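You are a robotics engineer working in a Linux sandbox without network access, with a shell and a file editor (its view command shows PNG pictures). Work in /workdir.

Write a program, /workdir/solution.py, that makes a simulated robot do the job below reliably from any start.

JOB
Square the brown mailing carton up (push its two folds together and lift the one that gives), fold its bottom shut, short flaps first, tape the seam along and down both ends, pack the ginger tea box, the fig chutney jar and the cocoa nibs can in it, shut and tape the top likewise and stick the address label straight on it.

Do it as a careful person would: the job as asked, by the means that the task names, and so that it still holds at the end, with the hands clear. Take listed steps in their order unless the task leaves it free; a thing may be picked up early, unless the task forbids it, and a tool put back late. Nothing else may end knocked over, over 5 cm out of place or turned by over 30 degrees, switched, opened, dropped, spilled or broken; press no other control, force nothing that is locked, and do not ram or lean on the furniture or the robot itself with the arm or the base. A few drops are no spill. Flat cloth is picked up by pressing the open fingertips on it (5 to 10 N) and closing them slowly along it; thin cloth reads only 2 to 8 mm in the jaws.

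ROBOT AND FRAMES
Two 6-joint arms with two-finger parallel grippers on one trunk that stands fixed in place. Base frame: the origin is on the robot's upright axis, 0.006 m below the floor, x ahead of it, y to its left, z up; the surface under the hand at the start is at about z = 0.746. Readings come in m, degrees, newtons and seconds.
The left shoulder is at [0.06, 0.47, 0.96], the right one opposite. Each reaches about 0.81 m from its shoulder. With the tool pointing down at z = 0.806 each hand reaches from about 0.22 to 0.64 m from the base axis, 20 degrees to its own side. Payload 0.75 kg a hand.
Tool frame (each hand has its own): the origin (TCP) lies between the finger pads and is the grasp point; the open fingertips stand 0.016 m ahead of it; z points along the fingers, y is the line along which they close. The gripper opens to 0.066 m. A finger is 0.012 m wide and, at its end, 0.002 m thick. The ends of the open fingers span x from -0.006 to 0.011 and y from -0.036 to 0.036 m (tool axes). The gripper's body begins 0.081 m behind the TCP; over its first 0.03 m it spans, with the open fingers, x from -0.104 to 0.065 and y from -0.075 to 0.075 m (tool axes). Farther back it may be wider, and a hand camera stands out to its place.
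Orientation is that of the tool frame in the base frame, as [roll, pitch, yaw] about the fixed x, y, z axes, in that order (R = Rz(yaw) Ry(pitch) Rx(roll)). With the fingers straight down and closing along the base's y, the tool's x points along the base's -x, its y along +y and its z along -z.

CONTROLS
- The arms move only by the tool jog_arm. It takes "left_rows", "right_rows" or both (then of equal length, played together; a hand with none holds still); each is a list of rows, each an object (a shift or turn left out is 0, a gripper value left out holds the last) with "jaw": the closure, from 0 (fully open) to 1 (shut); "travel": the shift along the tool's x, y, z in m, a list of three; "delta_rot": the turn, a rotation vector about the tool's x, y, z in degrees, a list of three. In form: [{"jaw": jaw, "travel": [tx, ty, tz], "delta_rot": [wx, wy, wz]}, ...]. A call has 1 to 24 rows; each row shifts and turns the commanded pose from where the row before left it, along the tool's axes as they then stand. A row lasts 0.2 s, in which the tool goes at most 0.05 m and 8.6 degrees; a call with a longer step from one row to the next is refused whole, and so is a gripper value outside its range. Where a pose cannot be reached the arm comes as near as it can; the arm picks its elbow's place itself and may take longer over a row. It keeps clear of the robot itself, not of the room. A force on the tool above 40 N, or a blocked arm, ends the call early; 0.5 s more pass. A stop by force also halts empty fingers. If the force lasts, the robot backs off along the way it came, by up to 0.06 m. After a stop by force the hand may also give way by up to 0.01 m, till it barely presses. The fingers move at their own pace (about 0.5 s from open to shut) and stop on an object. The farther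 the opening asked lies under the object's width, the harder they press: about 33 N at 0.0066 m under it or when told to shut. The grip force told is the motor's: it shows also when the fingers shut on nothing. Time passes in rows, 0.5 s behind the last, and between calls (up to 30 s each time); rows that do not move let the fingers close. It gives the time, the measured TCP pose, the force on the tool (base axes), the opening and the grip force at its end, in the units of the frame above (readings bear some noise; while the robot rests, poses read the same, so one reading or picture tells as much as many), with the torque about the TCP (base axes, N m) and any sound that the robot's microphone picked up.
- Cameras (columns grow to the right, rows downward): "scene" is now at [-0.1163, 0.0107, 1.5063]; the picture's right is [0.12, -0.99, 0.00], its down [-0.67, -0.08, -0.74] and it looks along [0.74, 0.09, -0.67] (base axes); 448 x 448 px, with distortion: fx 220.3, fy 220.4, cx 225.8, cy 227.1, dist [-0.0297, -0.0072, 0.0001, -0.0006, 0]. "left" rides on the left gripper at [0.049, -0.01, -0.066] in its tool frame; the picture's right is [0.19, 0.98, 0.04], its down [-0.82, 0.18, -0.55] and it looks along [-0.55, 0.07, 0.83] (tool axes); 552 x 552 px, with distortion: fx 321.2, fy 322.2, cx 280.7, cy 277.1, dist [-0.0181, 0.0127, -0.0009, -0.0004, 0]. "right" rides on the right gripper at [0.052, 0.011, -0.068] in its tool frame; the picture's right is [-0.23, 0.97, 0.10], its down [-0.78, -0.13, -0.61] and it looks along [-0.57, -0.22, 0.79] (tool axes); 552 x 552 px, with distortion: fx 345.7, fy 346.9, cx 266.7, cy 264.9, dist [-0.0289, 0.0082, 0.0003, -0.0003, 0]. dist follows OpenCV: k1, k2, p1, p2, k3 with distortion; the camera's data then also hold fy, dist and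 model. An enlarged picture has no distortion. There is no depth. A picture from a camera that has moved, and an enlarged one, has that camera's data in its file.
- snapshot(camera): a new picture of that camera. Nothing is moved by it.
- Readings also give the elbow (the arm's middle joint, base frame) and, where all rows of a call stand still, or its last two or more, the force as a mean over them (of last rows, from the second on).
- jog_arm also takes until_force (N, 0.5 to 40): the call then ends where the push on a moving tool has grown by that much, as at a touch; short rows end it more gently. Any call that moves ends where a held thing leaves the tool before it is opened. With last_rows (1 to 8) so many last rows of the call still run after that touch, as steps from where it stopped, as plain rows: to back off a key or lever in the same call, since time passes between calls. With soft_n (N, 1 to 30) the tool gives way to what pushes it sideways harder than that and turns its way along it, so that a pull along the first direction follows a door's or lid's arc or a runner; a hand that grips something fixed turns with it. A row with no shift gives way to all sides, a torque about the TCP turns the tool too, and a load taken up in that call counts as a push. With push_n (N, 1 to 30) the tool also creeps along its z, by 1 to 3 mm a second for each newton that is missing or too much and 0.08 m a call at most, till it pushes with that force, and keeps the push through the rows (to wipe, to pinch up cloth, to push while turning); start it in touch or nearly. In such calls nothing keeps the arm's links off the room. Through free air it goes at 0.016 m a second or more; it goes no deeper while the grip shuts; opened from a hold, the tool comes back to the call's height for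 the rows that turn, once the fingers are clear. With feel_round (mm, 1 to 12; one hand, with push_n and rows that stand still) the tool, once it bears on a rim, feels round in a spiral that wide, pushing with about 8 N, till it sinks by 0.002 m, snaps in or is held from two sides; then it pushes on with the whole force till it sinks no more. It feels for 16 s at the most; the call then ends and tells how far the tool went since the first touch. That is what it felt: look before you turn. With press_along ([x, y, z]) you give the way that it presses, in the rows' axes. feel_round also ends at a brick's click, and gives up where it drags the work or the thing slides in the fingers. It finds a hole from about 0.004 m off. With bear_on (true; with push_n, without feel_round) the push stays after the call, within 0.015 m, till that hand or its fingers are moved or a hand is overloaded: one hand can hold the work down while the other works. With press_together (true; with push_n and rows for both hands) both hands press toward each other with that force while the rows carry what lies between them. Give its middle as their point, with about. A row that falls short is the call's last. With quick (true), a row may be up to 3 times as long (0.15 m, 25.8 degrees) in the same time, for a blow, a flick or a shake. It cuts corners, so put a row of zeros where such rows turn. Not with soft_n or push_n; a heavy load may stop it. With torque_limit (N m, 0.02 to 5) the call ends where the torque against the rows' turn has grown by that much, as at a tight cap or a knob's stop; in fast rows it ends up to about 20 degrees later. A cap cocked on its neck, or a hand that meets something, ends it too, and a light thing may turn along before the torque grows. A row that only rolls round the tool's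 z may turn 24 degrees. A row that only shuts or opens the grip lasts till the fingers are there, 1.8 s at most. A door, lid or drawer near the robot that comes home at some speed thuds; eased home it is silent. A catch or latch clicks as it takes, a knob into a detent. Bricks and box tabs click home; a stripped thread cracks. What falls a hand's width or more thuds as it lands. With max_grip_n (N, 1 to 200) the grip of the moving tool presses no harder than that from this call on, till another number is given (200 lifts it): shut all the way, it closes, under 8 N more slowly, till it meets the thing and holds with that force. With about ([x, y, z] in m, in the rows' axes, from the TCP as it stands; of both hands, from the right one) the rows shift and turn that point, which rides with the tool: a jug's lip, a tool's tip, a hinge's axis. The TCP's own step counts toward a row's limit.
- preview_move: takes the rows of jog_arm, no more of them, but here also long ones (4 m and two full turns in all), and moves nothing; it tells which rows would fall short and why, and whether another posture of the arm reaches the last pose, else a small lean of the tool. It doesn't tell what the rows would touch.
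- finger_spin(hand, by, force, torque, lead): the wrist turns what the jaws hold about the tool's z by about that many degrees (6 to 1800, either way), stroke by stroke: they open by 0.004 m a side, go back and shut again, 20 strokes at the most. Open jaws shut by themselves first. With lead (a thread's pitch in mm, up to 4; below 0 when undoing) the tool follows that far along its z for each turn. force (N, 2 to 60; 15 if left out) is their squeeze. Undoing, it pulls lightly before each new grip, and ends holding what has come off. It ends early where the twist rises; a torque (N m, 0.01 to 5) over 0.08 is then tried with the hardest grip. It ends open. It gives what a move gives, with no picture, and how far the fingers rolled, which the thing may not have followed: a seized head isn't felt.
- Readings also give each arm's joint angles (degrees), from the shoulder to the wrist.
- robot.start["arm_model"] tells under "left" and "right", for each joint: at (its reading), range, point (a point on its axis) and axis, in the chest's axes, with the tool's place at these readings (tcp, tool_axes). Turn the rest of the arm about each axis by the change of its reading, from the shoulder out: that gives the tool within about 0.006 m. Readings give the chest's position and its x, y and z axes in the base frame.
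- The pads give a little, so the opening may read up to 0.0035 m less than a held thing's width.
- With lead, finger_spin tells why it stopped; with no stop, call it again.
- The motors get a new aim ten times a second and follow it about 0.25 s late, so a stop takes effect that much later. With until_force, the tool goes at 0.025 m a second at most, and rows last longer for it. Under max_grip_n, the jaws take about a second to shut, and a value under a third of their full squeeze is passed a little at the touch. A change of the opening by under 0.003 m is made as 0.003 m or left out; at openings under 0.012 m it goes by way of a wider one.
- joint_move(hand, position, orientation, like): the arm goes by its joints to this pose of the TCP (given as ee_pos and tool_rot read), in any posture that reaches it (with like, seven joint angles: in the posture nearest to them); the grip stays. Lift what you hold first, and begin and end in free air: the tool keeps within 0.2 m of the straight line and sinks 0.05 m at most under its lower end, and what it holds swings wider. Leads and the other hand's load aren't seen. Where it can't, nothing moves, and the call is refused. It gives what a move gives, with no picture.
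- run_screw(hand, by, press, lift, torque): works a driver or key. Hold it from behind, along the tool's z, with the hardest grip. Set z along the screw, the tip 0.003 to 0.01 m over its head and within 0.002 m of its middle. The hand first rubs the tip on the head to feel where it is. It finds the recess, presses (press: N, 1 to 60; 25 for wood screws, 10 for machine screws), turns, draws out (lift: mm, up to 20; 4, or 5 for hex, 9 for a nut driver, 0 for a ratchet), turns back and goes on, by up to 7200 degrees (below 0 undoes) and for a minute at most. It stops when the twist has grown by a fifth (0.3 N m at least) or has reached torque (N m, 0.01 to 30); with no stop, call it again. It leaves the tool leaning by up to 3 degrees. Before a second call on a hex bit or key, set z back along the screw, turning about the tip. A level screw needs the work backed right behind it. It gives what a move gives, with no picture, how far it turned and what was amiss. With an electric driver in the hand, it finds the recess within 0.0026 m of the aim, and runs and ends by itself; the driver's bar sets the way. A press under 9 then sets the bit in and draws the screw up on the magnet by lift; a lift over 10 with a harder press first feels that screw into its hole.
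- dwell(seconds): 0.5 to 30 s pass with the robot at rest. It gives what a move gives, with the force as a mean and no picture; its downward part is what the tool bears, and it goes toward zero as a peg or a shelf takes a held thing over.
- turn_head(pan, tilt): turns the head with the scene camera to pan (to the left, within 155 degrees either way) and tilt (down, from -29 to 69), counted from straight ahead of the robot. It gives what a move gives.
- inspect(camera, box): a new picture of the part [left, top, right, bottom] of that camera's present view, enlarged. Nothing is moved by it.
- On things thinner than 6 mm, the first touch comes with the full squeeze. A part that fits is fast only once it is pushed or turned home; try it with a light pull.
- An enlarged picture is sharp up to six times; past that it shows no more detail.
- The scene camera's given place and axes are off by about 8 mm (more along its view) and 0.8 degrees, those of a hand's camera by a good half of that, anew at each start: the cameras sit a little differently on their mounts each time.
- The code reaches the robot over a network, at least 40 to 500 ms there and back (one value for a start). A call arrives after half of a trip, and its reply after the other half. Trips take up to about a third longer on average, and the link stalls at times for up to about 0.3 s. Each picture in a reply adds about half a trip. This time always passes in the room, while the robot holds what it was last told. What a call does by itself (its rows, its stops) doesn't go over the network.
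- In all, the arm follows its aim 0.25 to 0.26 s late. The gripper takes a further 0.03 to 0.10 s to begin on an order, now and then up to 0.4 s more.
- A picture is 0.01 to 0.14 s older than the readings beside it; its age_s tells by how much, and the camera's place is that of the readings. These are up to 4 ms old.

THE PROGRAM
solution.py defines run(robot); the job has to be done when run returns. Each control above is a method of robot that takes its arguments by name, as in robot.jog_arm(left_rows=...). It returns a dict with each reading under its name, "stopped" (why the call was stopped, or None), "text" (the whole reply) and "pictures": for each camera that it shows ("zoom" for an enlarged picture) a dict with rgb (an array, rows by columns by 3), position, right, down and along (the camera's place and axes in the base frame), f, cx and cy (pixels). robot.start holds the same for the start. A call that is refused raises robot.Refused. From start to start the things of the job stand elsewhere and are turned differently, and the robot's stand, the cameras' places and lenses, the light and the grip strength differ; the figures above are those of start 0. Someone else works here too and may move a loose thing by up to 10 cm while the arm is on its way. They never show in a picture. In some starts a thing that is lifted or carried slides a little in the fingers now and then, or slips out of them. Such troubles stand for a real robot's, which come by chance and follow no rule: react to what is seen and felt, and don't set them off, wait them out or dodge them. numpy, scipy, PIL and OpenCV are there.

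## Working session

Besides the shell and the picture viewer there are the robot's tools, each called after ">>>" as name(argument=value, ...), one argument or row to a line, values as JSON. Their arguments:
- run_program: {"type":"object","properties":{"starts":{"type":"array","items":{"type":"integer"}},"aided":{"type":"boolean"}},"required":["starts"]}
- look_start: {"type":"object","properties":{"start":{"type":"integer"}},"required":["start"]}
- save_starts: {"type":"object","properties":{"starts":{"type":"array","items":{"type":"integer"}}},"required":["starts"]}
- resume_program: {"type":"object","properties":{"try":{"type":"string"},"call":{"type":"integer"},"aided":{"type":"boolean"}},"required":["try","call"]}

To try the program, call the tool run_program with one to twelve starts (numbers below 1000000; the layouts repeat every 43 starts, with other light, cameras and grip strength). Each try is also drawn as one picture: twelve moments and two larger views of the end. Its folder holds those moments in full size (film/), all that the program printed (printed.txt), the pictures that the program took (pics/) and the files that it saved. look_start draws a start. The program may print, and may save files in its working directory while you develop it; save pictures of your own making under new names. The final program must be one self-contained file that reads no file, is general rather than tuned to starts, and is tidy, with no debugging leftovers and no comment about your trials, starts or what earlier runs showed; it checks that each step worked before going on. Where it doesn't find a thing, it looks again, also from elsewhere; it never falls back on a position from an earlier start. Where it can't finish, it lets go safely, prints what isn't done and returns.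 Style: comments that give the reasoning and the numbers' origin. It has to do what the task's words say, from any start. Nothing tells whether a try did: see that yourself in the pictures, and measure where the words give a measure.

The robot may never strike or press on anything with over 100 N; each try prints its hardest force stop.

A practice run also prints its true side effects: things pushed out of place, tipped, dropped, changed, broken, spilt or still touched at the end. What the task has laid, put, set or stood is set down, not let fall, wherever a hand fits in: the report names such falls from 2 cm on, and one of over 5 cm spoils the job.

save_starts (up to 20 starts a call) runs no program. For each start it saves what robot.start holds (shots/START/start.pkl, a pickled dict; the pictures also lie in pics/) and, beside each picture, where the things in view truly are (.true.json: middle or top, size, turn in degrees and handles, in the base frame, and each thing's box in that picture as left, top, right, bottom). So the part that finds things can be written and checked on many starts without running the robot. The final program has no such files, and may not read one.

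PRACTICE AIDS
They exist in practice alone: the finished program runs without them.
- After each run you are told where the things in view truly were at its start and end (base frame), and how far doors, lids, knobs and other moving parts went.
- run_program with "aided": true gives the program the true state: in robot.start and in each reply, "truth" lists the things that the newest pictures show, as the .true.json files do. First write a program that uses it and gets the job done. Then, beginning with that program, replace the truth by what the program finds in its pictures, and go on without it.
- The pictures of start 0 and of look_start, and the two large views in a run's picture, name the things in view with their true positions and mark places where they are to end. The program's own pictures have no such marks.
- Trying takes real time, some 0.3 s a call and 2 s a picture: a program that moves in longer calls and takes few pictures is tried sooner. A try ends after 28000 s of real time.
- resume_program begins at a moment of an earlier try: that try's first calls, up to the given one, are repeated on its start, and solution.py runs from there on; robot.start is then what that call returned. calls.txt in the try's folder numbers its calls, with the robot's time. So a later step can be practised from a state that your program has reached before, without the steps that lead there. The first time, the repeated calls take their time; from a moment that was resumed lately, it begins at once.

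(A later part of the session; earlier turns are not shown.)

```bash
cd /workdir && cat src/6_scene.py
```

```text
# ---------------------------------------------------------------------------- finding things

# Postures in which each hand's camera looks at the middle of the table from 0.2 to 0.3 m, with
# all joints as different as can be, so that their errors can be told apart.
LOOKOUTS = {
    'left': [(-57, 7, 101, 32, 52, 117), (-70, 1, 145, 93, 48, -5), (-61, 8, 112, -37, 36, -45),
             (-35, -20, 144, -68, 30, -71), (-56, 6, 123, -148, -24, -148),
             (2, 6, 137, 120, -72, -153), (-34, 7, 104, 143, -52, 63)],
    'right': [(-22, 7, 134, 59, 81, 11), (-1, 2, 116, 11, 58, -134), (-31, -12, 143, -122, -35, -96),
              (40, 8, 98, -154, -64, -80), (55, -3, 145, -117, 34, -4),
              (40, -20, 143, -18, 53, 81), (49, 7, 107, 148, -80, 137)]}
# High up and to the side, where an arm hides nothing from the scene camera.
PARKS = {'left': (.3, .47, 1.06), 'right': (.25, -.65, 1.08)}
# The right arm's foot hides this part of the table from the scene camera.
BLIND_SPOT = .14, -.72
# An outline that is really there lies on edges for this share of its length; for the smaller one
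# where it hardly stands out from the table. Misplaced ones reach up to 0.55.
SURE, FAINT = .66, .6


class Scene:
    """What is where on the table, as the cameras show it."""

    def __init__(self, rig):
        self.rig = rig
        self.table, self.seat, self.top = .742, Pose(), None     # until they are calibrated
        self.whole = None
        self.carton = self.gun = self.feeder = self.leaflet = None
        self.goods = []
        # Until the things are found, keep above anything as tall as the goods, and out of the
        # far middle of the table, where a leaflet stands up.
        self.unknown = [block(Pose(), (.1, -1.2, .5), (1.3, .8, .83)),
                        block(Pose(), (.55, -.7, .7), (1, .12, 1.02))]

    def blocks(self, *but):
        things = [self.carton, self.gun, self.feeder, self.leaflet, *self.goods]
        return self.unknown + [part for thing in things if thing and thing not in but for part in thing.blocks()]

    def travel(self, arm, posture, width=None, but=()):
        top = block(Pose(), (0, -1.5, 0), (1.5, 1.5, self.table))
        self.rig.travel(arm, posture, [top, *BODY, *self.blocks(*but)], width)

    def park(self, arm):
        self.travel(arm, arm.solve([Pose(PARKS[arm.side], tool(0, 0))], 1)[0][0])

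    def zoom(self, points):
        """The part of the scene camera's view that holds the points, enlarged six times at most."""
        pixels = self.whole.project(np.reshape(points, (-1, 3)))
        size = len(self.whole.rgb)
        half = np.clip(np.ptp(pixels, axis=0).max() / 2 + 7, size / 12, size / 2)
        middle = np.clip((pixels.min(0) + pixels.max(0)) / 2, half, size - half)
        box = np.rint([*middle - half, *middle + half]).astype(int).tolist()
        view = View(self.rig.call('inspect', camera='scene', box=box)['pictures']['zoom'])
        view.camera = view.camera @ self.seat
        for arm in self.rig.arms:
            middles, radii = arm.balls(arm.read + arm.offset, load=NOTHING)
            view.hide(BASE, middles[0], radii)
        return view

    def hand_view(self, arm):
        view = View(self.rig.call('inspect', camera=arm.side, box=[16, 16, 536, 536])['pictures']['zoom'])
        view.camera = arm.camera(view.camera, arm.read)
        middles, radii = arm.balls(arm.read + arm.offset, load=NOTHING)
        view.hide((), middles[0], radii)
        return view

    def thirds(self, ignored=()):
        """The table within the arms' reach, in three overlapping parts: frame and picture of each,
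        without the blocks `ignored` and the leaflet, whose drawings could be taken for the things."""
        frames = [Pose((.44, y, self.table)) for y in (.12, -.22, -.58)]
        parts = [(frame, self.zoom(frame @ lattice((-.24, .26), (-.23, .23), (0,)))) for frame in frames]
        for _, view in parts:
            view.hide([*self.leaflet.blocks(), *ignored])
        return parts

    def far_part(self):
        frame = Pose((.62, -.25, self.table))
        return [(frame, self.zoom(frame @ lattice((-.15, .25), (-.45, .45), (0, .27))))]

    def tour(self):
        """A shot from each lookout that is free."""
        shots = []
        for arm in self.rig.arms:
            for posture in np.array(LOOKOUTS[arm.side], float):
                if arm.clearance(posture, self.leaflet.blocks())[0] > .02:
                    self.travel(arm, posture)
                    shots.append((self.hand_view(arm), arm, arm.read))
            self.park(arm)
        return shots

    def outline(self, thing, frame, reach, turned):
        yaw = {'yaw': turned} if thing.turned else {}
        return Outline(thing.model, frame, x=reach, y=reach, **yaw, **thing.sizes)

    def look(self, thing, frame, reach=.02, turned=8, arm=None):
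        """How a thing is seen near `frame`, by the scene camera or by that of an arm."""
        outline = self.outline(thing, frame, reach, turned)
        return outline.fit([self.hand_view(arm) if arm else self.zoom(outline.extent)])

    def peek(self, thing, frame):
        """The same for a wider range, seen from 0.33 m by the camera of a free hand that reaches there."""
        ways = [[Pose(frame.p, tool(yaw, tilt)) @ Pose((.13, 0, -.21))] for tilt in (0, 20) for yaw in range(0, 360, 45)]
        for arm in self.rig.arms:
            choice = arm.choose(ways, BODY + self.blocks(), self.rig.other(arm), width=WIDE)
            if choice.margin > .005 and not len(arm.load):
                self.travel(arm, choice.path[0], WIDE)
                seen = self.look(thing, frame, .12, thing.turned, arm=arm)
                self.park(arm)
                return seen
        return self.look(thing, frame)

    def guesses(self, thing, parts):
        """The likeliest place in each part of the table, the best first."""
        guesses = [self.outline(thing, Pose((*frame.p[:2], thing.pose.p[2]), thing.pose.R), .26,
                                thing.turned).fit([view]) for frame, view in parts]
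        return [guess.pose for guess in sorted(guesses, key=lambda guess: -guess.quality)]

    def estimate(self, thing, parts):
        """Takes the best of them, as no outline fits well before the camera is calibrated."""
        thing.seen = max((self.look(thing, guess) for guess in self.guesses(thing, parts)), key=lambda seen: seen.quality)
        return thing

    def search(self, thing, parts):
        """Looks closely at these places, then also from elsewhere and into the blind spot, till the thing is there."""
        guesses, blind = self.guesses(thing, parts), Pose((*BLIND_SPOT, thing.pose.p[2]), thing.pose.R)
        for look, guess in [*itertools.product([self.look, self.peek], guesses), (self.peek, blind)]:
            seen = look(thing, guess)
            if seen.quality > SURE:
                thing.seen = seen
                return True
        return False

    def locate(self, thing, parts):
        """The same, and if need be once more with new pictures."""
        if not self.search(thing, parts) and not self.search(thing, self.thirds()):
            raise Trouble(f'the {thing.name} is nowhere to be seen')
        return thing

    def sight(self, thing, arm=None):
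        """How a thing is seen where it should be, or failing that, round about."""
        seen = self.look(thing, thing.pose, arm=arm)
        if seen.quality > SURE:
            return seen
        return max(seen, self.look(thing, self.look(thing, thing.pose, .13, 40).pose), key=lambda fit: fit.quality)

    def spot(self, thing, arm=None, least=SURE):
        """Notes that, if the thing is really there. Close to where it should be, the quality `least` will do."""
        seen = self.sight(thing, arm)
        if seen.quality > (least if norm(seen.pose.p - thing.pose.p) < .04 else SURE):
            thing.seen = seen
        return thing.seen is seen

    def find(self, thing, arm=None):
        """The same, and then with the arms out of the way, from above in case it is hidden, and all over the table."""
        if self.spot(thing, arm):
            return
        for each in self.rig.arms:
            self.park(each)
        if self.spot(thing, least=FAINT):
            return
        if thing in (self.gun, *self.goods) and (seen := self.peek(thing, thing.pose)).quality > SURE:
            thing.seen = seen
        elif not self.search(thing, self.thirds()):
            # A jar or can that has slipped out of the fingers may have toppled, or the other way round.
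            other = toppled(thing) if thing.turned is None else thing.upright
            if other and self.search(other, self.thirds(self.blocks(thing))):
                self.replace(thing, other)
            raise Trouble(f'the {thing.name} is not to be seen as it should be')

    def moved(self, thing, slack):
        """Another look, as someone may have moved the thing meanwhile. While it is hidden, it counts as unmoved."""
        before = thing.seen
        if self.spot(thing) and apart(before.pose, thing.pose) < slack:
            thing.seen = before     # that view was the freer one
        return thing.seen is not before

    def goods_moved(self, but=None):
        return [good for good in self.goods if good is not but and self.moved(good, .025)]

    def replace(self, good, other):
        self.goods[self.goods.index(good)] = other

    def taped_down(self):
        """How far the tape runs down the carton's left end. It is a deeper brown than the card
        beside it, which has 1.7 times as much blue for its red, or more."""
        seen, depths = self.carton.seen, np.arange(.02, .06, .003)
        points = seen.pose @ np.array([[(y * cos(seen.skew) - END - CARD / 2, y, seen.rim + 2 * CARD - depth)
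                                        for y in (-.014, -.006, .006, .014, -.042, -.034, .034, .042)] for depth in depths])
        view = self.zoom(points)
        blue = view.tints[view.index(view.project(points))][..., :2].prod(-1)
        return depths[np.median(blue[:, 4:], 1) < 1.35 * np.median(blue[:, :4], 1)].min(initial=.06)

    def on_table(self, points):
        """How far the outermost point lies within the part of the table that is known."""
        return min(cv2.pointPolygonTest(self.top, point[:2].tolist(), True) for point in points)

    def take_bearings(self):
        """Calibrates cameras and arms, starting from their told places."""
        for arm in self.rig.arms:
            arm.correct()
            self.park(arm)
        self.rig.call('turn_head', pan=-15, tilt=52)
        self.whole = View(self.rig.call('snapshot', camera='scene')['pictures']['scene'])
        self.leaflet = self.estimate(Thing('leaflet', leaflet, leaflet_room, Pose(Z * self.table), 30), self.far_part())
        parts = self.thirds()
        self.carton = self.estimate(Thing('carton', flat_carton, flat_room, standing(Z * self.table, -90), 50), parts)
        x, y, _ = (self.carton.pose.inverse() @ np.dstack([GROUND, 0 * GROUND[..., 0]])).transpose(2, 0, 1)
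        relief = ramp(x, (-END, WIDTH - END, WIDTH + END), (.0075, .0128, .0128), 0, 0) * (abs(y) < TUBE)
        shots = [(view, None, None) for _, view in parts] + self.tour()
        self.table, self.seat, self.top = calibrate(shots, self.rig.arms, self.table, relief, self.rig.dice)

    def survey(self):
        self.leaflet = self.locate(Thing('leaflet', leaflet, leaflet_room, Pose(Z * self.table), 30), self.far_part())
        self.carton.seen.pose = facing = standing(Z * self.table, -90)
        self.gun = Thing('tape gun', tape_gun, gun_room, facing.shifted(Z * GUN_HALF), 180)
        self.feeder = Thing('label feeder', feeder, feeder_room, facing, 80)
        self.goods = [
            Thing('ginger tea box', tea_box, goods_room, facing, 90,
                  length=(.078, .094), width=(.04, .05), height=(.056, .064)),
            Thing('cocoa nibs can', can, goods_room, facing, None, width=(.048, .06), height=(.067, .078)),
            Thing('fig chutney jar', jar, goods_room, facing, None, width=(.05, .054), height=(.064, .068))]
        parts = self.thirds()
        for thing in (self.carton, self.gun, self.feeder, *self.goods):
            self.locate(thing, parts)
        self.unknown = []
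        self.widen_table()

    def widen_table(self):
        """The calibration has seen a part of the table; adds what bears the carton, and the rest up to its side edges."""
        def add(points):
            self.top = cv2.convexHull(np.float32(np.vstack([self.top[:, 0], points[:, :2]])))

        add(self.carton.pose @ lattice((-END, END), (-WALL / 2,), (0,)))
        outline = Outline(table_sides, self.leaflet.pose, y=.15, yaw=22)
        seen = outline.fit([self.zoom(outline.extent)])
        if seen.quality > SURE:
            front = ((self.top[:, 0] - seen.pose.p[:2]) @ seen.pose.R[:2, 0]).min()
            add(seen.pose @ lattice((front + .05, .1), (.02 - TABLE_HALF, TABLE_HALF - .02), (0,)))
```

```bash
cd /workdir && cat src/7_ways.py
```

```text
# ------------------------------------------------------------ the hands' poses for each step
# In the carton's frame unless said otherwise. A pair of poses or ways is [left, right].

OUTSIDE = END + CARD
SQUEEZE = 12    # the push on the flat carton's folds


def touching(point, R, part=TIP, push=ZERO):
    """The hand's pose with `part` of it at `point`."""
    return Pose(point - R @ part, R, np.asarray(push, float))


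def above(pose, height):
    return pose.shifted(Z * height)


def raising(angle, force=0, gap=0, tilt=33):
    """Both hands at the carton's two folds, with its short walls raised to `angle`.

    The left fold has the long wall under it: there steep fingers are a stop, borne down on the
    table so that they cannot ride over it, and later lean back from the wall that comes up. The
    right fold, with the short wall under it, is the one that gives; it is pushed along that wall,
    whose end lies 5 to 9 mm high. With the heel on the table, `tilt` sets the toe to that height.
    """
    along, force = vec(cos(angle), 0, sin(angle)), force * ramp(angle, (20, 40, 65, 102, 120), (1, .75, .4, .35, 0))
    left, right = ramp(angle, (45, 85), (25, 53)), ramp(angle, (40, 70), (tilt, 20))
    # Past 125 degrees the right hand only sinks, and the carton slides under it.
    crease = vec(END + WIDTH * max(0, cos(125) - cos(angle)), 0, .012 * sin(tilt) - WIDTH * sin(FLAT))
    fold = crease + (WIDTH + ramp(angle, (15, 45), (0, .0025)) + gap) * along
    return [touching((-END - gap, 0, .012 * sin(left)), tool(0, left), TOE, force * max(.3, cos(angle)) * (X - Z) - 2 * Z),
            touching(fold, tool(180, right), TOE, -force * along - Z * (2 + force / 3) * (angle <= FLAT))]


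def opening():
    """The main poses of each hand in squaring up; the left one's last two take it away."""
    left, right = zip(raising(FLAT, gap=.01), *map(raising, (10, 45, 70, 102.5)))
    return [[above(left[0], .08), *left, left[-1].shifted((-.03, 0, .02)), left[-1].shifted((-.07, 0, .155))],
            [above(right[0], .08), *right, raising(134)[1]]]


def rolling(start, end, angle):
    """Each hand's ways to carry the carton between them, as in a lathe, and roll it by `angle`
    about the x axis of the frames `start` and `end`. The shut right fingertips are only a pivot;
    the open left ones turn it. Fingertips slide on the walls when over 15 degrees off square."""
    def way(side, R, turning):
        def hand(axis, share, gap=0, load=0):
            return axis @ touching(side * (OUTSIDE + gap) * X, turn('x', turning * (share - .5)) @ R, TOE,
                                   (0 if gap else -side * CLASP, 0, load))

        return [hand(above(start, .09), 0, .03), hand(start, 0, .02), hand(start, 0),
                *[hand(axis, share, load=weight) for axis, share in zip(high[0].toward(high[1], shares), shares)],
                hand(end, 1), hand(end, 1, .02), hand(above(end, .09), 1, .03)]

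    # The flaps' corners swing 0.147 m out from the carton's middle. Unless it is rolled, it slides.
    lift, weight = (.055, 1.5) if angle else (0, 0)
    high = [Pose((*axis.p[:2], max(start.p[2], end.p[2]) + lift), axis.R) for axis in (start, end)]
    shares = np.linspace(0, 1, 7)
    # Till it is taped, the left fingertips keep it square; for that they must not lie along its creases.
    middles = (0, 25, 45, -10) if angle < 0 else (0, -25, 25, -45, 45)
    return [[way(-1, turn('x', middle) @ tool(0, 80), angle) for middle in middles],
            [way(1, turn('x', middle) @ tool(180, 78), 0) for middle in (0, -30, 30)]]


# The push between the hands, and where the axis of each roll passes through the carton before and
# after it: from lying onto its top flaps, from there onto its side again, and on onto its bottom.
CLASP = 8
HIGH_AXIS, FAR_AXIS = Pose((0, 0, SIDE + .028)), Pose((0, .026, TUBE))
STAND_UP, LAY_DOWN = (HIGH_AXIS, FAR_AXIS, -90), (FAR_AXIS, HIGH_AXIS, 90)
SET_UPRIGHT = Pose((0, .018, SIDE + .002)), Pose((0, 0, WALL / 2 + .021)), 90
ON_ITS_SIDE = Pose((0, -.025, 0))

# While folding, the left hand leans in from the left with its jaws one above the other, and the
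# right one comes from above with its jaws along x; the bulky sides point away from the robot.
FOLDERS = [tool(yaw, tilt, -90) for yaw, tilt in ((0, 48), (0, 57), (-15, 55), (0, 40))]
WEDGE, BACKING_JAWS = tool(90, 0), .048


def on_flap(crease, inward, angle, radii, off):
    """A point `off` outside a flap that is folded by `angle`, and the flap's outward normal."""
    normal = Z * sin(angle) - inward * cos(angle)
    return crease + (Z * cos(angle) + inward * sin(angle)) * ramp(angle, (0, 45, 90), radii) + normal * off, normal


def short_flap(rim, side, R, angle, gap=0):
    """One fingertip of the open left (-1) or right (1) hand on the short flap of its side."""
    y, radii = (.02, (.05, .046, .04)) if side < 0 else (.038, (.06, .062, .066))
    point, normal = on_flap((side * END, y, rim), -side * X, angle, radii, CARD + gap)
    return touching(point, R, TIP - Y * WIDE / 2, -normal * (0 if gap else 1.8))


def wedging(rim, depth, push=ZERO):
    """The open right hand with one fingertip at the edge of each folded short flap."""
    return touching((0, .038, rim - depth), WEDGE, push=push)


def long_flap(rim, side, R, angle, gap=0):
    """The shut left fingertips on the near (-1) or the far (1) long flap. They rub it towards its
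    crease, which bears the carton down on the table instead of pushing it away."""
    point, normal = on_flap((-.055, side * SIDE, rim + CARD), -side * Y, angle,
                            (.068, .053, .048), CARD + gap + ramp(angle, (0, 25), (.006, 0)))
    corner = min(normal @ R @ vec(x, y, 0) for x in (-.006, .006) for y in (-.002, .002))
    return touching(point - normal * corner, R, push=-normal * (0 if gap else 4))


def backing(rim, angle, gap=0):
    """One right fingertip on the near flap. The other ends up 0.02 m lower, before the near wall,
    and backs that wall once the jaws have closed to BACKING_JAWS."""
    point, normal = on_flap((-.025, -SIDE, rim + CARD), Y, angle, [.052] * 3, CARD + .002 + gap)
    return touching(point, turn('x', 20) @ tool(0, -12), TOE + Y * WIDE / 2, -normal * (0 if gap else 4))


def sweeping(flap, *which, start=-3, count=19):
    """From above, down behind a flap that stands at the angle `start`, and over with it."""
    behind = flap(*which, start, .014)
    return [above(behind, .04), behind, *[flap(*which, angle) for angle in np.linspace(start, 90, count)]]


def closing(flap, *which):
    """The same for a long flap that has been folded, and has sprung back by about half."""
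    return sweeping(flap, *which, start=35, count=7)


def folding(rim):
    """In their main poses, the ways of the left hand and of the right one for the short flaps and
    the near one, and then of each for the far flap."""
    sweep = functools.partial(sweeping, count=3)
    return [[sweep(short_flap, rim, -1, R) + sweep(long_flap, rim, -1, R) for R in FOLDERS],
            [sweep(short_flap, rim, 1, WEDGE)],
            [sweep(long_flap, rim, 1, R) for R in FOLDERS], [closing(backing, rim)]]


def holding(point, R, part, start, force):
    """The way for a part of the left hand to come down on a point of the carton's top."""
    return [touching(point + off, R, part, -Z * push) for off, push in ((start, 0), (.012 * Z, 0), (ZERO, force))]


def straddling(rim):
    """An open fingertip on each long flap, leaning away from the tape gun."""
    return [holding(vec(-.06, 0, rim + 2 * CARD), tool(*hand), HEEL, Z * .09, 12)
            for hand in ((0, 60), (-15, 60), (0, 48), (-25, 55), (15, 60))]


def cornering(rim):
    """On the far edge, beside the tape gun's path, and with a finger's back, as its tip would pierce
    the card. The nearer it is to the middle, the less the carton swivels about it."""
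    return [holding(vec(x, SIDE, rim + 2 * CARD), tool(-26, tilt, -70), KNUCKLE, (-.015, 0, .04), 13)
            for tilt in (76, 72) for x in (-.055, -.065, -.075, -.085)]


def gun_grasp(lean):
    """The hand on the gun's handle, in the gun's frame, leaning back from the roll of tape.
    From a forward lean it walks back along the handle as it comes upright, by 0.5 mm a degree."""
    return Pose(HANDLE - X * .0005 * min(lean, 0), tool(0, lean))


# The hand leans back as far as the robot's body lets it. When lifted, the gun sags in the fingers
# till its handle meets the hand, at a lean of 36 degrees.
LEANS = 30, 15, 0, -10, -20
SAG = 36
SAGGED = gun_grasp(SAG).shifted((-.006, 0, -.004))
GUN_BALLS = np.array([(x, HANDLE[1], -.004, .022) for x in (-.14, -.11, -.08)] + [
    (*ROLL + .025 * heading(angle), .034) for angle in range(0, 360, 60)] + [(.11, -.03, 0, .03), (*ROLLER, .028)])


def gun_ways(grasp=SAGGED):
    """In its frame, ways down to where the gun lies. It turns about its nose there, by as much as it sags."""
    def hand(lean, share):
        lifted = max(lean, 0)
        gun = nose @ Pose(R=turn('y', share * (SAG - lifted))) @ nose.inverse()
        held = gun_grasp(lean + share * (lifted - lean))
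        return Pose(gun @ held.p, held.R) @ SAGGED.inverse() @ grasp

    nose = Pose((ROLLER[0], 0, -GUN_HALF))
    return [[above(hand(lean, 1), .06), *[hand(lean, share) for share in np.linspace(1, 0, 4)]] for lean in LEANS]


def laying(place, grasp):
    """Ways to lay the gun down, short by what the hand sinks under its push: fingertips that open on the table jam."""
    return [above(place, max(.005, .009 - GUN_HALF - (way[-1] @ TIP)[2])) @ way for way in gun_ways(grasp)]


def carried(balls, grasp):
    return np.column_stack([grasp.inverse() @ balls[:, :3], balls[:, 3]])


def taping(frame, rim, grasp, slope=37):
    """The gun's runs on a carton at `frame`, by name. Each entry gives the roller's x and height over the
    top, the handle's slope (90 is upright, less leans ahead and stretches the arm) and the push along x and z."""
    wall, top = OUTSIDE + ROLLER_RADIUS - .001, ROLLER_RADIUS - .003
    seam = [(x, top, ramp(x, (-.1, .03, .1), (58, 76, 80)), -1.8, -3.5) for x in np.linspace(.072, -.108, 6)]
    # The roller may trail by 20 mm, as arm and fingers give. So it goes well past each edge before
    # it turns, or it would be jammed against the face that it is leaving.
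    runs = {'near': [(wall + .04, .03, 74, 0, 0), (wall + .025, -.058, 82, 0, 0)],
            # At a slope under 78 the gun's frame would bear on the top edge instead.
            'right end': [(wall, -.058, 82, -2.6, 0), (wall, -.034, 82, -2.6, 0)],
            'right edge': [(wall, -.002, 82, -2.6, 2), (wall, top + .009, 80, -1.8, 1.5),
                           (END - .005, top, 80, -1.8, -2), seam[0]],
            'right seam': seam[1:2], 'left seam': seam[2:],
            'left edge': [(x, top, 56, -1.8, -3.5) for x in (-.114, -.12, -.127, -.135)],
            # From a slope of 41 on, the blade keeps the roller off the card. The arm is at its
            # longest here, so it begins at `slope` and flattens as the wrist comes down.
            'left end': [(-wall, -.011 - .019 * k, max(34, slope - 2 * k), 2.5, 0) for k in range(3)],
            'cut': [(-wall, -.05, 64, 3, 0)],
            'away': [(-wall - .04, -.05, 60, 0, 0), (-wall - .04, .05, 70, 0, 0), (.1, .05, 76, 0, 0)]}

    def hand(x, z, angle, along, up):
        # The push along the seam twists the gun in the jaws, which takes the roller off the seam.
        y = ramp(along, (-2.6, -1.8, 0, 2.5), (-.007, -.009, 0, .017))
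        return touching((x, y, rim + 2 * CARD + z), turn('y', angle) @ turn('x', 90) @ grasp.R,
                        grasp.inverse() @ ROLLER, (along, 0, up))

    return {name: frame @ [hand(*entry) for entry in run] for name, run in runs.items()}


def joined(runs):
    return sum(runs.values(), [])


def shoving(distance):
    """In the feeder's frame: ways for both open fingertips to slide it along its x. They push low,
    so that it does not tip, and a little upwards, so that they do not wedge it on the table."""
    ahead = np.sign(distance)
    return [[touching((ahead * (way - .059), 0, z), tool(90 - 90 * ahead, tilt), TOE, push * vec(ahead, 0, .7))
             for way, z, push in ((-.025, .13, 0), (-.015, .03, 0), (0, .03, 0), (0, .03, 12), (abs(distance), .03, 12),
                                  (abs(distance) - .015, .03, 0), (abs(distance) - .025, .13, 0))] for tilt in (45, 30, 15)]


# How far the fingertips reach over the label's edge, and how wide they open for that.
LABEL_GRIP, LABEL_JAWS = .014, .03
LABEL_BALLS = np.array([(0, 0, .055, .04), (0, 0, .09, .04)])
# As on the leaflet: lengthwise on the top, towards one long side.
LABEL_PLACE = Pose((0, -.02, UPRIGHT + 2 * CARD))
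# How the hand may hold it: the jaws one above the other, and the fingers along it or at an angle.
PINCHES = [turn('x', angle) @ turn('z', spin) for angle in (0, 15, -15, 30, 40) for spin in (-90, 90)]


def peeling(pinch):
    """In the feeder's frame: ways to the label's free edge, and away with it."""
    return [[touching((0, LABEL_EDGE + y, FEEDER_TOP + z), tool(90, tilt) @ pinch) for y, z in (
        (-.025, .05), (-.012, .004), (LABEL_GRIP, 0), (-.01, .015), (-.03, .04), (-.04, .1))] for tilt in (70, 60)]


def labelling(pinch):
    """The label droops so that its free end hangs 0.055 m under the fingertips and 0.083 m ahead.
    That end is put down first; then the hand sinks in an arc about it."""
    return LABEL_PLACE @ [touching((LABEL_LENGTH / 2 - back, 0, z), tool(0, tilt) @ pinch) for back, z, tilt in (
        (.083, .11, 70), (.083, .055, 70), (.094, .03, 67), (.099, .007, 64), (.135, .025, 64), (.17, .08, 64))]


def dabbing(x, height=0):
    """Both right fingertips on the label, side by side across it."""
    return LABEL_PLACE @ touching((x, 0, height), tool(180, 15), TOE, ZERO if height else -6 * Z)


# Where each article stands in the carton, the hand's tilt, and how far off the middle and how deep
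# under the top it grips. The hand is as wide as the carton, so it enters slantwise; this keeps it
# 5 mm or more from the flaps and the goods. The lowest article is where the right flap dips in.
# The jar is held by its lid, as fingertips slip off its sloping shoulder.
PACKING = {'ginger tea box': SimpleNamespace(x=.031, y=.021, yaw=77, tilt=26, along=.012, depth=.012),
           'cocoa nibs can': SimpleNamespace(x=-.044, y=.023, yaw=127, tilt=19, along=0, depth=.012),
           'fig chutney jar': SimpleNamespace(x=-.029, y=-.041, yaw=-102, tilt=22, along=0, depth=.002)}


def goods_grasps(thing, tilt, along=0):
    """In the article's frame: the jaws across its width. Close by something tall the hand may
    also have to lean sideways; the jaws then tip the box into line."""
    grasps = [Pose(Z * (thing.seen.height - PACKING[thing.name].depth) + heading(yaw) * along, tool(yaw, tilt))
              for yaw in range(0, 360, 180 if thing.turned else 30)]
    return grasps + [touching(grasp @ TIP, turn('x', lean) @ grasp.R)
                     for lean in (10, -10) for grasp in grasps if thing.turned]


def as_held(thing, grasp):
    """The grasp once the article is lifted, with its frame turned so that the hand points along x."""
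    if thing.upright:       # its two ends differ
        return grasp
    if thing.turned:
        grasp = touching(grasp @ TIP, turn('x', -atan2(grasp.R[1, 2], -grasp.R[2, 2])) @ grasp.R)
    return Pose(R=turn('z', atan2(grasp.R[0, 1], grasp.R[1, 1]))) @ grasp


def packing_grasps(thing):
    return goods_grasps(thing, PACKING[thing.name].tilt, PACKING[thing.name].along)


def toppled_grasps(thing, tilt, yaws=(0, 180)):
    return [Pose(Z * thing.seen.width / 2, tool(yaw, tilt)) for yaw in yaws]


def descents(grasps):
    """Ways down to the grasps, slanting where the hand leans far. At first the hand nods about
    its wrist, for its camera to see the whole article."""
    def way(grasp):
        back = grasp @ Pose(-.05 * Z)
        near = above(grasp, .06) if grasp.R[2, 2] < -cos(35) else above(back, .025)
        return [above(back @ Pose(-HAND * Z, turn('y', 8)) @ Pose(HAND * Z), .06), near, *near.toward(grasp, (.5, 1))]

    return [*map(way, grasps)]


def packing(name, grasp):
    """Ways past the flaps' edges in the middle of the opening, and then aside and down to its place.
    Far from the robot, the wrist may not bend enough up there unless the article nods."""
    place = PACKING[name]
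    return [[standing((place.x * share, place.y * share, z), place.yaw) @ Pose(R=turn('y', nod * high)) @ grasp
             for share, z, high in ((.3, .205, 1), (.3, .16, .6), (1, .115, 0), (1, 2 * CARD, 0))] for nod in (0, 12)]
```

```bash
cd /workdir && cat tools/lab.py; cat tools/mk.sh; cat tools/x.sh; cat tools/ed.py; cat dev/go.py; cat /tmp/s1.txt /tmp/s2.txt | wc -l
```

```text
import sys,time,pickle; sys.path.insert(0,'/workdir/tools'); import dry
globals().update({k:v for k,v in dry.load().items() if k[:2]!='__' and k!='print'})
ALL='16 2 43 44 89 90 91 92 93 51 9 96 97 55'.split()
def cal(st):
    z,p,R,off=pickle.load(open(f'/tmp/cal{st}.pkl','rb')); return z,Pose(p,R)
def zoom(D,fix,P,r):
    w=View(D['scene'],fix); u,v=w.project(P); h=w.focal*r/((P-w.camera.p)@w.camera.R[:,2]); return View(dry.synth(D,[u-h,v-h,u+h,v+h]),fix)
def sheet(ims,cols,size=None,out='/tmp/m.png'):
    ims=[cv2.resize(i,(size,size),interpolation=cv2.INTER_AREA) if size else i for i in ims]; ims+=[0*ims[0]]*(-len(ims)%cols)
    cv2.imwrite(out,np.vstack([np.hstack(ims[i:i+cols]) for i in range(0,len(ims),cols)])[...,::-1])
def plane(view,F,half,n=448,tick=.02):
    a=np.linspace(-half,half,n); G=np.stack([*np.meshgrid(a,-a),np.zeros((n,n))],-1)
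    im=cv2.remap(view.rgb,view.project(F@G).astype(np.float32),None,1)
    for x in np.arange(-20,21)*tick:
        for y in np.arange(-20,21)*tick: cv2.circle(im,(round((x+half)/2/half*(n-1)),round((half-y)/2/half*(n-1))),3 if x==y==0 else 1,(0,255,0),-1)
    return im
def why(a,way,blocks=None,other=None,**bulk):
    out=[]
    for bend in(1,-1):
        q,m=a.solve(way,bend); span=norm(a.links(q)[1]-a.shoulder.p,axis=1); mo=q-a.offset; tl=np.minimum(mo-JOINT_LOW,JOINT_HIGH-mo); i,j=np.unravel_index(tl.argmin(),tl.shape); c=a.clearance(q,BODY if blocks is None else blocks,other,**bulk)
        out.append((min(m,c.min()),f'bend{bend:+d} span {span.max():.3f}@{span.argmax()} joint{j+1} left {tl.min():.0f}@{i} q5 {np.abs(q[:,4]).min():.0f}@{np.abs(q[:,4]).argmin()} leap {np.abs(np.diff(q,axis=0)).max(initial=0):.0f} clear {c.min():.3f}@{c.argmin()}'))
    return max(out)[1]
import glob,json,re
def view_at(R,n,seat=None):
    calls=[int(l.split()[0]) for l in open(R+'/calls.txt') if l.split()[-1]=='inspect']; f=sorted(glob.glob(R+'/pics/*_zoom.png'),key=lambda f:int(f.split('/')[-1].split('_')[0]))
    assert len(calls)==len(f),(len(calls),len(f)); f=f[calls.index(n)]; d=json.load(open(f[:-3]+'json')); d['rgb']=cv2.imread(f)[...,::-1].copy(); v=View(d)
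    if seat: v.camera=v.camera@seat
    return v
def job_of(R,k=1): return loads(open(glob.glob(R+'/ck%02d_*'%k)[0],'rb').read(),None)[0]
def topview(s,balls=None,marks=(),extra=(),title='',S=420):
    im=np.full((int(.85*S),int(1.6*S),3),255,np.uint8)
    def px(p): p=np.asarray(p); return np.int32(np.stack([(.6-p[...,1])*S,(.85-p[...,0])*S],-1))
    cv2.fillConvexPoly(im,px(s.top[:,0]),(235,225,200))
    if balls is not None:
        for b in balls:
            h=max(0,b[2]-s.table-.07)
            if h<=b[3]: cv2.circle(im,px(b),max(1,int(S*np.sqrt(b[3]**2-h*h))),(170,220,255),-1)
    def bl(B,c):
        for pose,half in B: cv2.polylines(im,[cv2.convexHull(px(pose@(lattice(*[(-1,1)]*3)*half)))],True,c,1)
    bl(BASE,(0,0,0)); bl(extra,(0,160,0))
    for t,c in ((s.carton,(150,90,0)),(s.gun,(255,0,0)),(s.feeder,(0,0,160)),(s.leaflet,(120,120,120)),*[(g,(200,0,200)) for g in s.goods]): bl(t.blocks(),c)
    for m in marks: cv2.circle(im,px(m),2,(0,160,0),-1)
    for x in np.arange(0,.9,.1):
        for y in np.arange(-1,.7,.1): cv2.circle(im,px((x,y)),2 if abs(y)<.01 else 0,(0,0,0),-1)
    cv2.putText(im,title,(5,18),0,.55,(0,0,0)); return im
#!/bin/bash
# mk.sh [dev script] [checkpoint]: builds solution.py; without arguments the final program
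cd /workdir; python3 - "$@" <<'P'
import sys,glob,base64,zlib
s='\n\n'.join(open(f).read().strip('\n')+'\n' for f in sorted(glob.glob('src/*.py')))
if len(sys.argv)>1:
    s+=open('dev/dev.py').read()
    if len(sys.argv)>2: s+="\nSTATE=%r\n"%base64.b64encode(zlib.compress(open(sys.argv[2],'rb').read())).decode()
    s+=open(sys.argv[1]).read()
open('solution.py','w').write(s)
P
python3 -m py_compile solution.py
tools/names.py
#!/bin/bash
# x.sh checkpoint [LAST] < extra code: dev build with extra code, and a dry run
cd /workdir; (cat dev/go.py; echo "LAST = ${2:-99}"; cat) > /tmp/x.py; tools/mk.sh /tmp/x.py $1; OMP_NUM_THREADS=1 tools/dry.py 16 | tail -${3:-3}
"""sub(old, new): replace once in whichever src/dev file holds it"""
import glob
def sub(old,new):
    hits=[f for f in glob.glob('/workdir/src/*.py')+['/workdir/dev/go.py','/workdir/dev/dev.py'] if old in open(f).read()]
    assert len(hits)==1 and open(hits[0]).read().count(old)==1,(hits,old)
    s=open(hits[0]).read(); open(hits[0],'w').write(s.replace(old,new))
def cut(start,end,new):
    """replace from `start` up to (not including) `end`"""
    hits=[f for f in glob.glob('/workdir/src/*.py')+['/workdir/dev/go.py'] if start in open(f).read()]
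    assert len(hits)==1 and open(hits[0]).read().count(start)==1,(hits,start)
    s=open(hits[0]).read(); a=s.index(start); b=s.index(end,a+len(start)) if end else len(s); open(hits[0],'w').write(s[:a]+new+s[b:])

FITS = []; OUT = []; _print = print; _run = run
def print(*a, **k):
    f = io.StringIO(); _print(*a, **k, file=f); open('log.txt', 'a').write(f.getvalue())
    if VERBOSE or str(a[0]).startswith(('Try', 'Stop', 'The', 'Trace', 'TROUBLE')): _print(*a, **k)
def fp(p): return '(%.3f %.3f %.0f)' % (*p.p[:2], p.yaw)
def carton_truth(robot):
    T = robot.T; c = T['carton']; o = 'true tilt %s yaw %s ' % (c['tilt'], c['yaw'])
    if 'back wall' in T: o += 'mid %s ' % np.round((vec(*c['centre']) + T['back wall']['centre']) / 2, 3)
    return o + ' '.join('%s=%.0f' % (''.join(w[0] for w in k.split()), t['now']) for k, t in sorted(T.items()) if 'now' in t and t['n'] >= robot.n - 1)
def instrument(robot):
    look, fit, enter = Scene.look, Outline.fit, Job.enter
    def f(s, views):
        r = fit(s, views)
        if s.half[0] < .2 and not _G.get('DRY'):
            for i, v in enumerate(views):
                cv2.imwrite('fit%03d_%s.jpg' % (robot.n, s.model.__name__), drawn(s, v)[..., ::-1]); v.__dict__.pop('edges', 0); v.__dict__.pop('tints', 0)
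            if r.quality < .76: FITS.append((robot.n, s.model, s.frame, {k: (m - h, m + h) for k, m, h in zip(s.names, s.middle, s.half)}, views, dict(robot.T)))
        return r
    def l(s, thing, frame, *a, **k):
        r = look(s, thing, frame, *a, **k)
        o = '  %d look %s%s q%.2f %s moved %s %s' % (robot.n, thing.model.__name__, '(hand)' * bool(k.get('arm')), r.quality, fp(r.pose), mm(r.pose.p - frame.p)[:2], ' '.join('%s=%.3g' % (n, getattr(r, n)) for n in thing.sizes if np.ptp(thing.sizes[n])))
        try:
            if thing.name == 'carton': o += '\n        ' + carton_truth(robot)
            elif thing.name == 'label': t = robot.T['address label']; o += ' true %s %s %s' % (t['centre'], t['yaw'], t['foot_top_z'])
            else: p, y, z = truth_of(robot.T, thing.name); o += ' err %s %.0f %s' % (mm(r.pose.p - p)[:2], wrapped(r.pose.yaw - y, 180) * bool(thing.turned), z or '')
        except KeyError: pass
        print(o); return r
    def e(s, arm, ways, width=None, touched=(), enough=AMPLE):
        c = arm.choose(ways, BODY + s.scene.blocks(*touched), enough=enough, width=width)
        if c.margin < .012 or VERBOSE: print('  %d enter %s %.3f #%d %s %s' % (robot.n, arm.side, c.margin, ways.index(c.way), np.round(c.path[0]), [f.name for f in traceback.extract_stack()][-3:-1]))
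        return enter(s, arm, ways, width, touched, enough)
    Scene.look, Outline.fit, Job.enter = l, f, e
    gauge, roll_tape, spot = Job.gauge_gun, Job.roll_tape, best_spot
    def g(s):
        gauge(s); d = SAGGED @ s.grasp.inverse(); print('  %d gauge: roller moved %s lean %.0f | grip %s true %s' % (robot.n, mm(d @ ROLLER - ROLLER), atan2(s.grasp.R[0, 2], -s.grasp.R[2, 2]), robot.last.get('right_finger_force'), gun_truth(s)))
    def rt(s, run, *a, **k):
        try: d = None; r = roll_tape(s, run, *a, **k); d = s.notches if r else None; return r
        finally:
            o = ''
            s.scene.zoom(s.right.pose.p + .17 * lattice(*[(-1, 1)] * 3) - .1 * Z); o = gun_truth(s)
            print('  %d rolled %s harder %s' % (robot.n, mm(s.scene.carton.pose.inverse() @ (s.right.pose @ s.right.point)), d), o, 'w%.1f' % (1000 * s.right.width))
    def b(scene, *a):
        t = time.process_time(); r = spot(scene, *a); print('  spot %s %.3f %s %.0fs' % (fp(r.pose), r.margin, [g.name[:3] for g in scene.goods + [scene.gun] if in_way(g, r.balls)], time.process_time() - t)); return r
    Job.gauge_gun, Job.roll_tape, _G['best_spot'] = g, rt, b
    grip, felt = Job.grip, Arm.felt
    def fe(s, d):
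        r = 9 if _G.get('DRY') else felt(s, d); j = _G['JOB']; j.scene.zoom(s.pose.p + .17 * lattice(*[(-1, 1)] * 3) - .1 * Z)
        print('      at', gun_truth(j)); print('  %d felt %.1f' % (robot.n, r)); return r
    Arm.felt = fe
    def gr(s, arm, thing, *a):
        print('  %d grip %s off %s' % (robot.n, arm.side, mm(arm.pose.p - arm.aim.p)), end=' ')
        try: grip(s, arm, thing, *a)
        finally: print('width %.1f' % (1000 * arm.width))
    Job.grip = gr
    down = Scene.taped_down
    def td(s): r = down(s); print('  %d taped down %.3f' % (robot.n, r)); return 1 if _G.get('DRY') else r
    Scene.taped_down = td
    if _G.get('DRY'): dry_patch(robot)
def dry_patch(robot):
    rng = np.random.default_rng(1)
    def sight(s, thing, arm=None):
        r = SimpleNamespace(**{**vars(thing.seen), 'quality': 1})
        if thing.name == 'carton' and not hasattr(thing.seen, 'quality'): r.pose = r.pose @ standing(rng.normal((0, -.002, 0), (.002, .003, 0)), rng.normal(0, 1.7))
        return r
    Scene.sight = sight
    Outline.fit = lambda s, v: SimpleNamespace(pose=s.frame, quality=float(s.model is not feeder), **{k: v for k, v in s.values(0 * s.half).items() if k not in ('x', 'y', 'yaw')})
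    Job.grip = lambda s, arm, thing, w, f: s.rig.jaws(arm, w, f)
    strip = Job.lay_strip; Job.lay_strip = lambda s: strip(s) or True
    see, count = Job.see_flaps, itertools.count()
    def sf(s): r = see(s); r.near = r.far = 50 * bool(next(count) % 3); return r
    Job.see_flaps = sf
    jaws = Rig.jaws; Rig.jaws = lambda s, arm, w, *a: jaws(s, arm, max(w, arm.width) if len(arm.load) else w, *a); _G['TRIES'] = 1
def run(robot):
    global traceback; import traceback, zlib
    robot = Spy(robot); first = 0
    if 'STATE' in _G: job, robot.n, robot.T, first = loads(zlib.decompress(base64.b64decode(STATE)), robot)
    else: job = Job(robot)
    if _G.get('DRY'):
        if not first:
            job.scene = loads(open('/tmp/scene%s.pkl' % robot._r.st, 'rb').read(), robot); job.rig = job.scene.rig; job.left, job.right = job.rig.arms; first = 1; job.scene.widen_table()
        for a in job.rig.arms: robot._r.q[a.side] = a.motors; robot._r.cmd[a.side] = a.as_told(a.motors); robot._r.w[a.side] = a.width
    instrument(robot); _G['JOB'] = job
    if 'before' in _G: before(job, robot)
    def traced(step):
        try: step()
        except Trouble as e: print('TROUBLE n=%d %s: %s' % (robot.n, ' '.join(f.name for f in traceback.extract_tb(e.__traceback__)[1:] if len(f.name) > 2), e)); raise
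    k = name = None
    try:
        for k, (name, step) in list(enumerate(job.stages(), -1))[first + bool(first):LAST + 2]:
            print('== %d %s n=%d t=%.0f' % (k, name, robot.n, robot.t)); job.persist(lambda: traced(step), TRIES)
            open('ck%02d_%d.pkl' % (k + 1, robot.n), 'wb').write(dumps((job, robot.n, robot.T, k + 1)))
        if 'extra' in _G: extra(job, robot)
        print('The end')
    except Trouble as e: print('Stopped in', k, name, e)
    except Exception: print(traceback.format_exc())
    open('fits.pkl', 'wb').write(dumps(FITS)); pickle.dump(LOG, open('log.pkl', 'wb'))
LAST = 99; TRIES = 5; VERBOSE = 'STATE' in _G
130
```

```bash
cd /workdir && ls runs/127_start174/ | grep -v fit; grep -n "gauge\|enter\|Try\|TROUBLE\|==" runs/127_start174/log.txt | tail -30; echo; grep -n "gauge\|enter\|Try\|TROUBLE\|==" /tmp/syn/164/log.txt | tail -22;  echo; grep -n "gauge\|enter\|Try\|TROUBLE\|==" /tmp/syn/166/log.txt | tail -22
```

```text
calls.txt
ck00_56.pkl
ck01_68.pkl
ck02_224.pkl
ck03_236.pkl
ck04_265.pkl
film
film.png
log.pkl
log.txt
pics
printed.txt
solution.py
200:  336 enter right -0.011 #0 [ -92.  -14.  158. -125.  -43.   59.] ['let_go', 'put_down']
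204:Trying again, as the right hand is not free.
205:  344 enter right -0.011 #0 [ -92.  -14.  158. -125.  -43.   59.] ['let_go', 'put_down']
206:  344 enter right -0.011 #0 [ -92.  -14.  158. -125.  -43.   59.] ['let_go', 'put_down']
207:  344 enter right -0.011 #0 [ -92.  -14.  158. -125.  -43.   59.] ['let_go', 'put_down']
211:Trying again, as the right hand is not free.
212:  352 enter right -0.011 #0 [ -92.  -14.  158. -125.  -43.   59.] ['let_go', 'put_down']
213:  352 enter right -0.011 #0 [ -92.  -14.  158. -125.  -43.   59.] ['let_go', 'put_down']
214:  352 enter right -0.011 #0 [ -92.  -14.  158. -125.  -43.   59.] ['let_go', 'put_down']
218:Trying again, as the right hand is not free.
219:  360 enter right -0.011 #0 [ -92.  -14.  158. -125.  -43.   59.] ['let_go', 'put_down']
220:  360 enter right -0.011 #0 [ -92.  -14.  158. -125.  -43.   59.] ['let_go', 'put_down']
221:  360 enter right -0.011 #0 [ -92.  -14.  158. -125.  -43.   59.] ['let_go', 'put_down']
225:TROUBLE n=364 tape persist tidy clear bring carry pick hover enter travel travel: the right hand is not free
226:Trying again, as the right hand is not free.
227:  367 enter right -0.011 #0 [ -92.  -14.  158. -125.  -43.   59.] ['let_go', 'put_down']
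228:  367 enter right -0.011 #0 [ -92.  -14.  158. -125.  -43.   59.] ['let_go', 'put_down']
229:  367 enter right -0.011 #0 [ -92.  -14.  158. -125.  -43.   59.] ['let_go', 'put_down']
233:Trying again, as the right hand is not free.
234:  374 enter right -0.011 #0 [ -92.  -14.  158. -125.  -43.   59.] ['let_go', 'put_down']
235:  374 enter right -0.011 #0 [ -92.  -14.  158. -125.  -43.   59.] ['let_go', 'put_down']
236:  374 enter right -0.011 #0 [ -92.  -14.  158. -125.  -43.   59.] ['let_go', 'put_down']
240:Trying again, as the right hand is not free.
241:  381 enter right -0.011 #0 [ -92.  -14.  158. -125.  -43.   59.] ['let_go', 'put_down']
242:  381 enter right -0.011 #0 [ -92.  -14.  158. -125.  -43.   59.] ['let_go', 'put_down']
243:  381 enter right -0.011 #0 [ -92.  -14.  158. -125.  -43.   59.] ['let_go', 'put_down']
247:Trying again, as the right hand is not free.
248:  388 enter right -0.011 #0 [ -92.  -14.  158. -125.  -43.   59.] ['let_go', 'put_down']
249:  388 enter right -0.011 #0 [ -92.  -14.  158. -125.  -43.   59.] ['let_go', 'put_down']
250:  388 enter right -0.011 #0 [ -92.  -14.  158. -125.  -43.   59.] ['let_go', 'put_down']

40:  201 enter right -0.016 #4 [-51. -13. 131.   0.  62.  14.] ['let_go', 'put_down']
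41:Trying again, as the right hand is not free.
42:  206 enter right -0.016 #4 [-51. -13. 131.   0.  62.  14.] ['let_go', 'put_down']
43:  206 enter right -0.016 #4 [-51. -13. 131.   0.  62.  14.] ['let_go', 'put_down']
44:  206 enter right -0.016 #4 [-51. -13. 131.   0.  62.  14.] ['let_go', 'put_down']
45:TROUBLE n=207 tape persist tidy clear bring carry pick hover enter travel travel: the right hand is not free
46:Trying again, as the right hand is not free.
47:  210 enter right -0.016 #4 [-51. -13. 131.   0.  62.  14.] ['let_go', 'put_down']
48:  210 enter right -0.016 #4 [-51. -13. 131.   0.  62.  14.] ['let_go', 'put_down']
49:  210 enter right -0.016 #4 [-51. -13. 131.   0.  62.  14.] ['let_go', 'put_down']
50:Trying again, as the right hand is not free.
51:  214 enter right -0.016 #4 [-51. -13. 131.   0.  62.  14.] ['let_go', 'put_down']
52:  214 enter right -0.016 #4 [-51. -13. 131.   0.  62.  14.] ['let_go', 'put_down']
53:  214 enter right -0.016 #4 [-51. -13. 131.   0.  62.  14.] ['let_go', 'put_down']
54:Trying again, as the right hand is not free.
55:  218 enter right -0.016 #4 [-51. -13. 131.   0.  62.  14.] ['let_go', 'put_down']
56:  218 enter right -0.016 #4 [-51. -13. 131.   0.  62.  14.] ['let_go', 'put_down']
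57:  218 enter right -0.016 #4 [-51. -13. 131.   0.  62.  14.] ['let_go', 'put_down']
58:Trying again, as the right hand is not free.
59:  222 enter right -0.016 #4 [-51. -13. 131.   0.  62.  14.] ['let_go', 'put_down']
60:  222 enter right -0.016 #4 [-51. -13. 131.   0.  62.  14.] ['let_go', 'put_down']
61:  222 enter right -0.016 #4 [-51. -13. 131.   0.  62.  14.] ['let_go', 'put_down']

41:  211 enter right -0.012 #4 [-47. -13. 130.  -0.  63.   2.] ['let_go', 'put_down']
42:Trying again, as the right hand is not free.
43:  216 enter right -0.012 #4 [-47. -13. 130.  -0.  63.   2.] ['let_go', 'put_down']
44:  216 enter right -0.012 #4 [-47. -13. 130.  -0.  63.   2.] ['let_go', 'put_down']
45:  216 enter right -0.012 #4 [-47. -13. 130.  -0.  63.   2.] ['let_go', 'put_down']
46:TROUBLE n=217 tape persist tidy clear bring carry pick hover enter travel travel: the right hand is not free
47:Trying again, as the right hand is not free.
48:  220 enter right -0.012 #4 [-47. -13. 130.  -0.  63.   2.] ['let_go', 'put_down']
49:  220 enter right -0.012 #4 [-47. -13. 130.  -0.  63.   2.] ['let_go', 'put_down']
50:  220 enter right -0.012 #4 [-47. -13. 130.  -0.  63.   2.] ['let_go', 'put_down']
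51:Trying again, as the right hand is not free.
52:  224 enter right -0.012 #4 [-47. -13. 130.  -0.  63.   2.] ['let_go', 'put_down']
53:  224 enter right -0.012 #4 [-47. -13. 130.  -0.  63.   2.] ['let_go', 'put_down']
54:  224 enter right -0.012 #4 [-47. -13. 130.  -0.  63.   2.] ['let_go', 'put_down']
55:Trying again, as the right hand is not free.
56:  228 enter right -0.012 #4 [-47. -13. 130.  -0.  63.   2.] ['let_go', 'put_down']
57:  228 enter right -0.012 #4 [-47. -13. 130.  -0.  63.   2.] ['let_go', 'put_down']
58:  228 enter right -0.012 #4 [-47. -13. 130.  -0.  63.   2.] ['let_go', 'put_down']
59:Trying again, as the right hand is not free.
60:  232 enter right -0.012 #4 [-47. -13. 130.  -0.  63.   2.] ['let_go', 'put_down']
61:  232 enter right -0.012 #4 [-47. -13. 130.  -0.  63.   2.] ['let_go', 'put_down']
62:  232 enter right -0.012 #4 [-47. -13. 130.  -0.  63.   2.] ['let_go', 'put_down']
```

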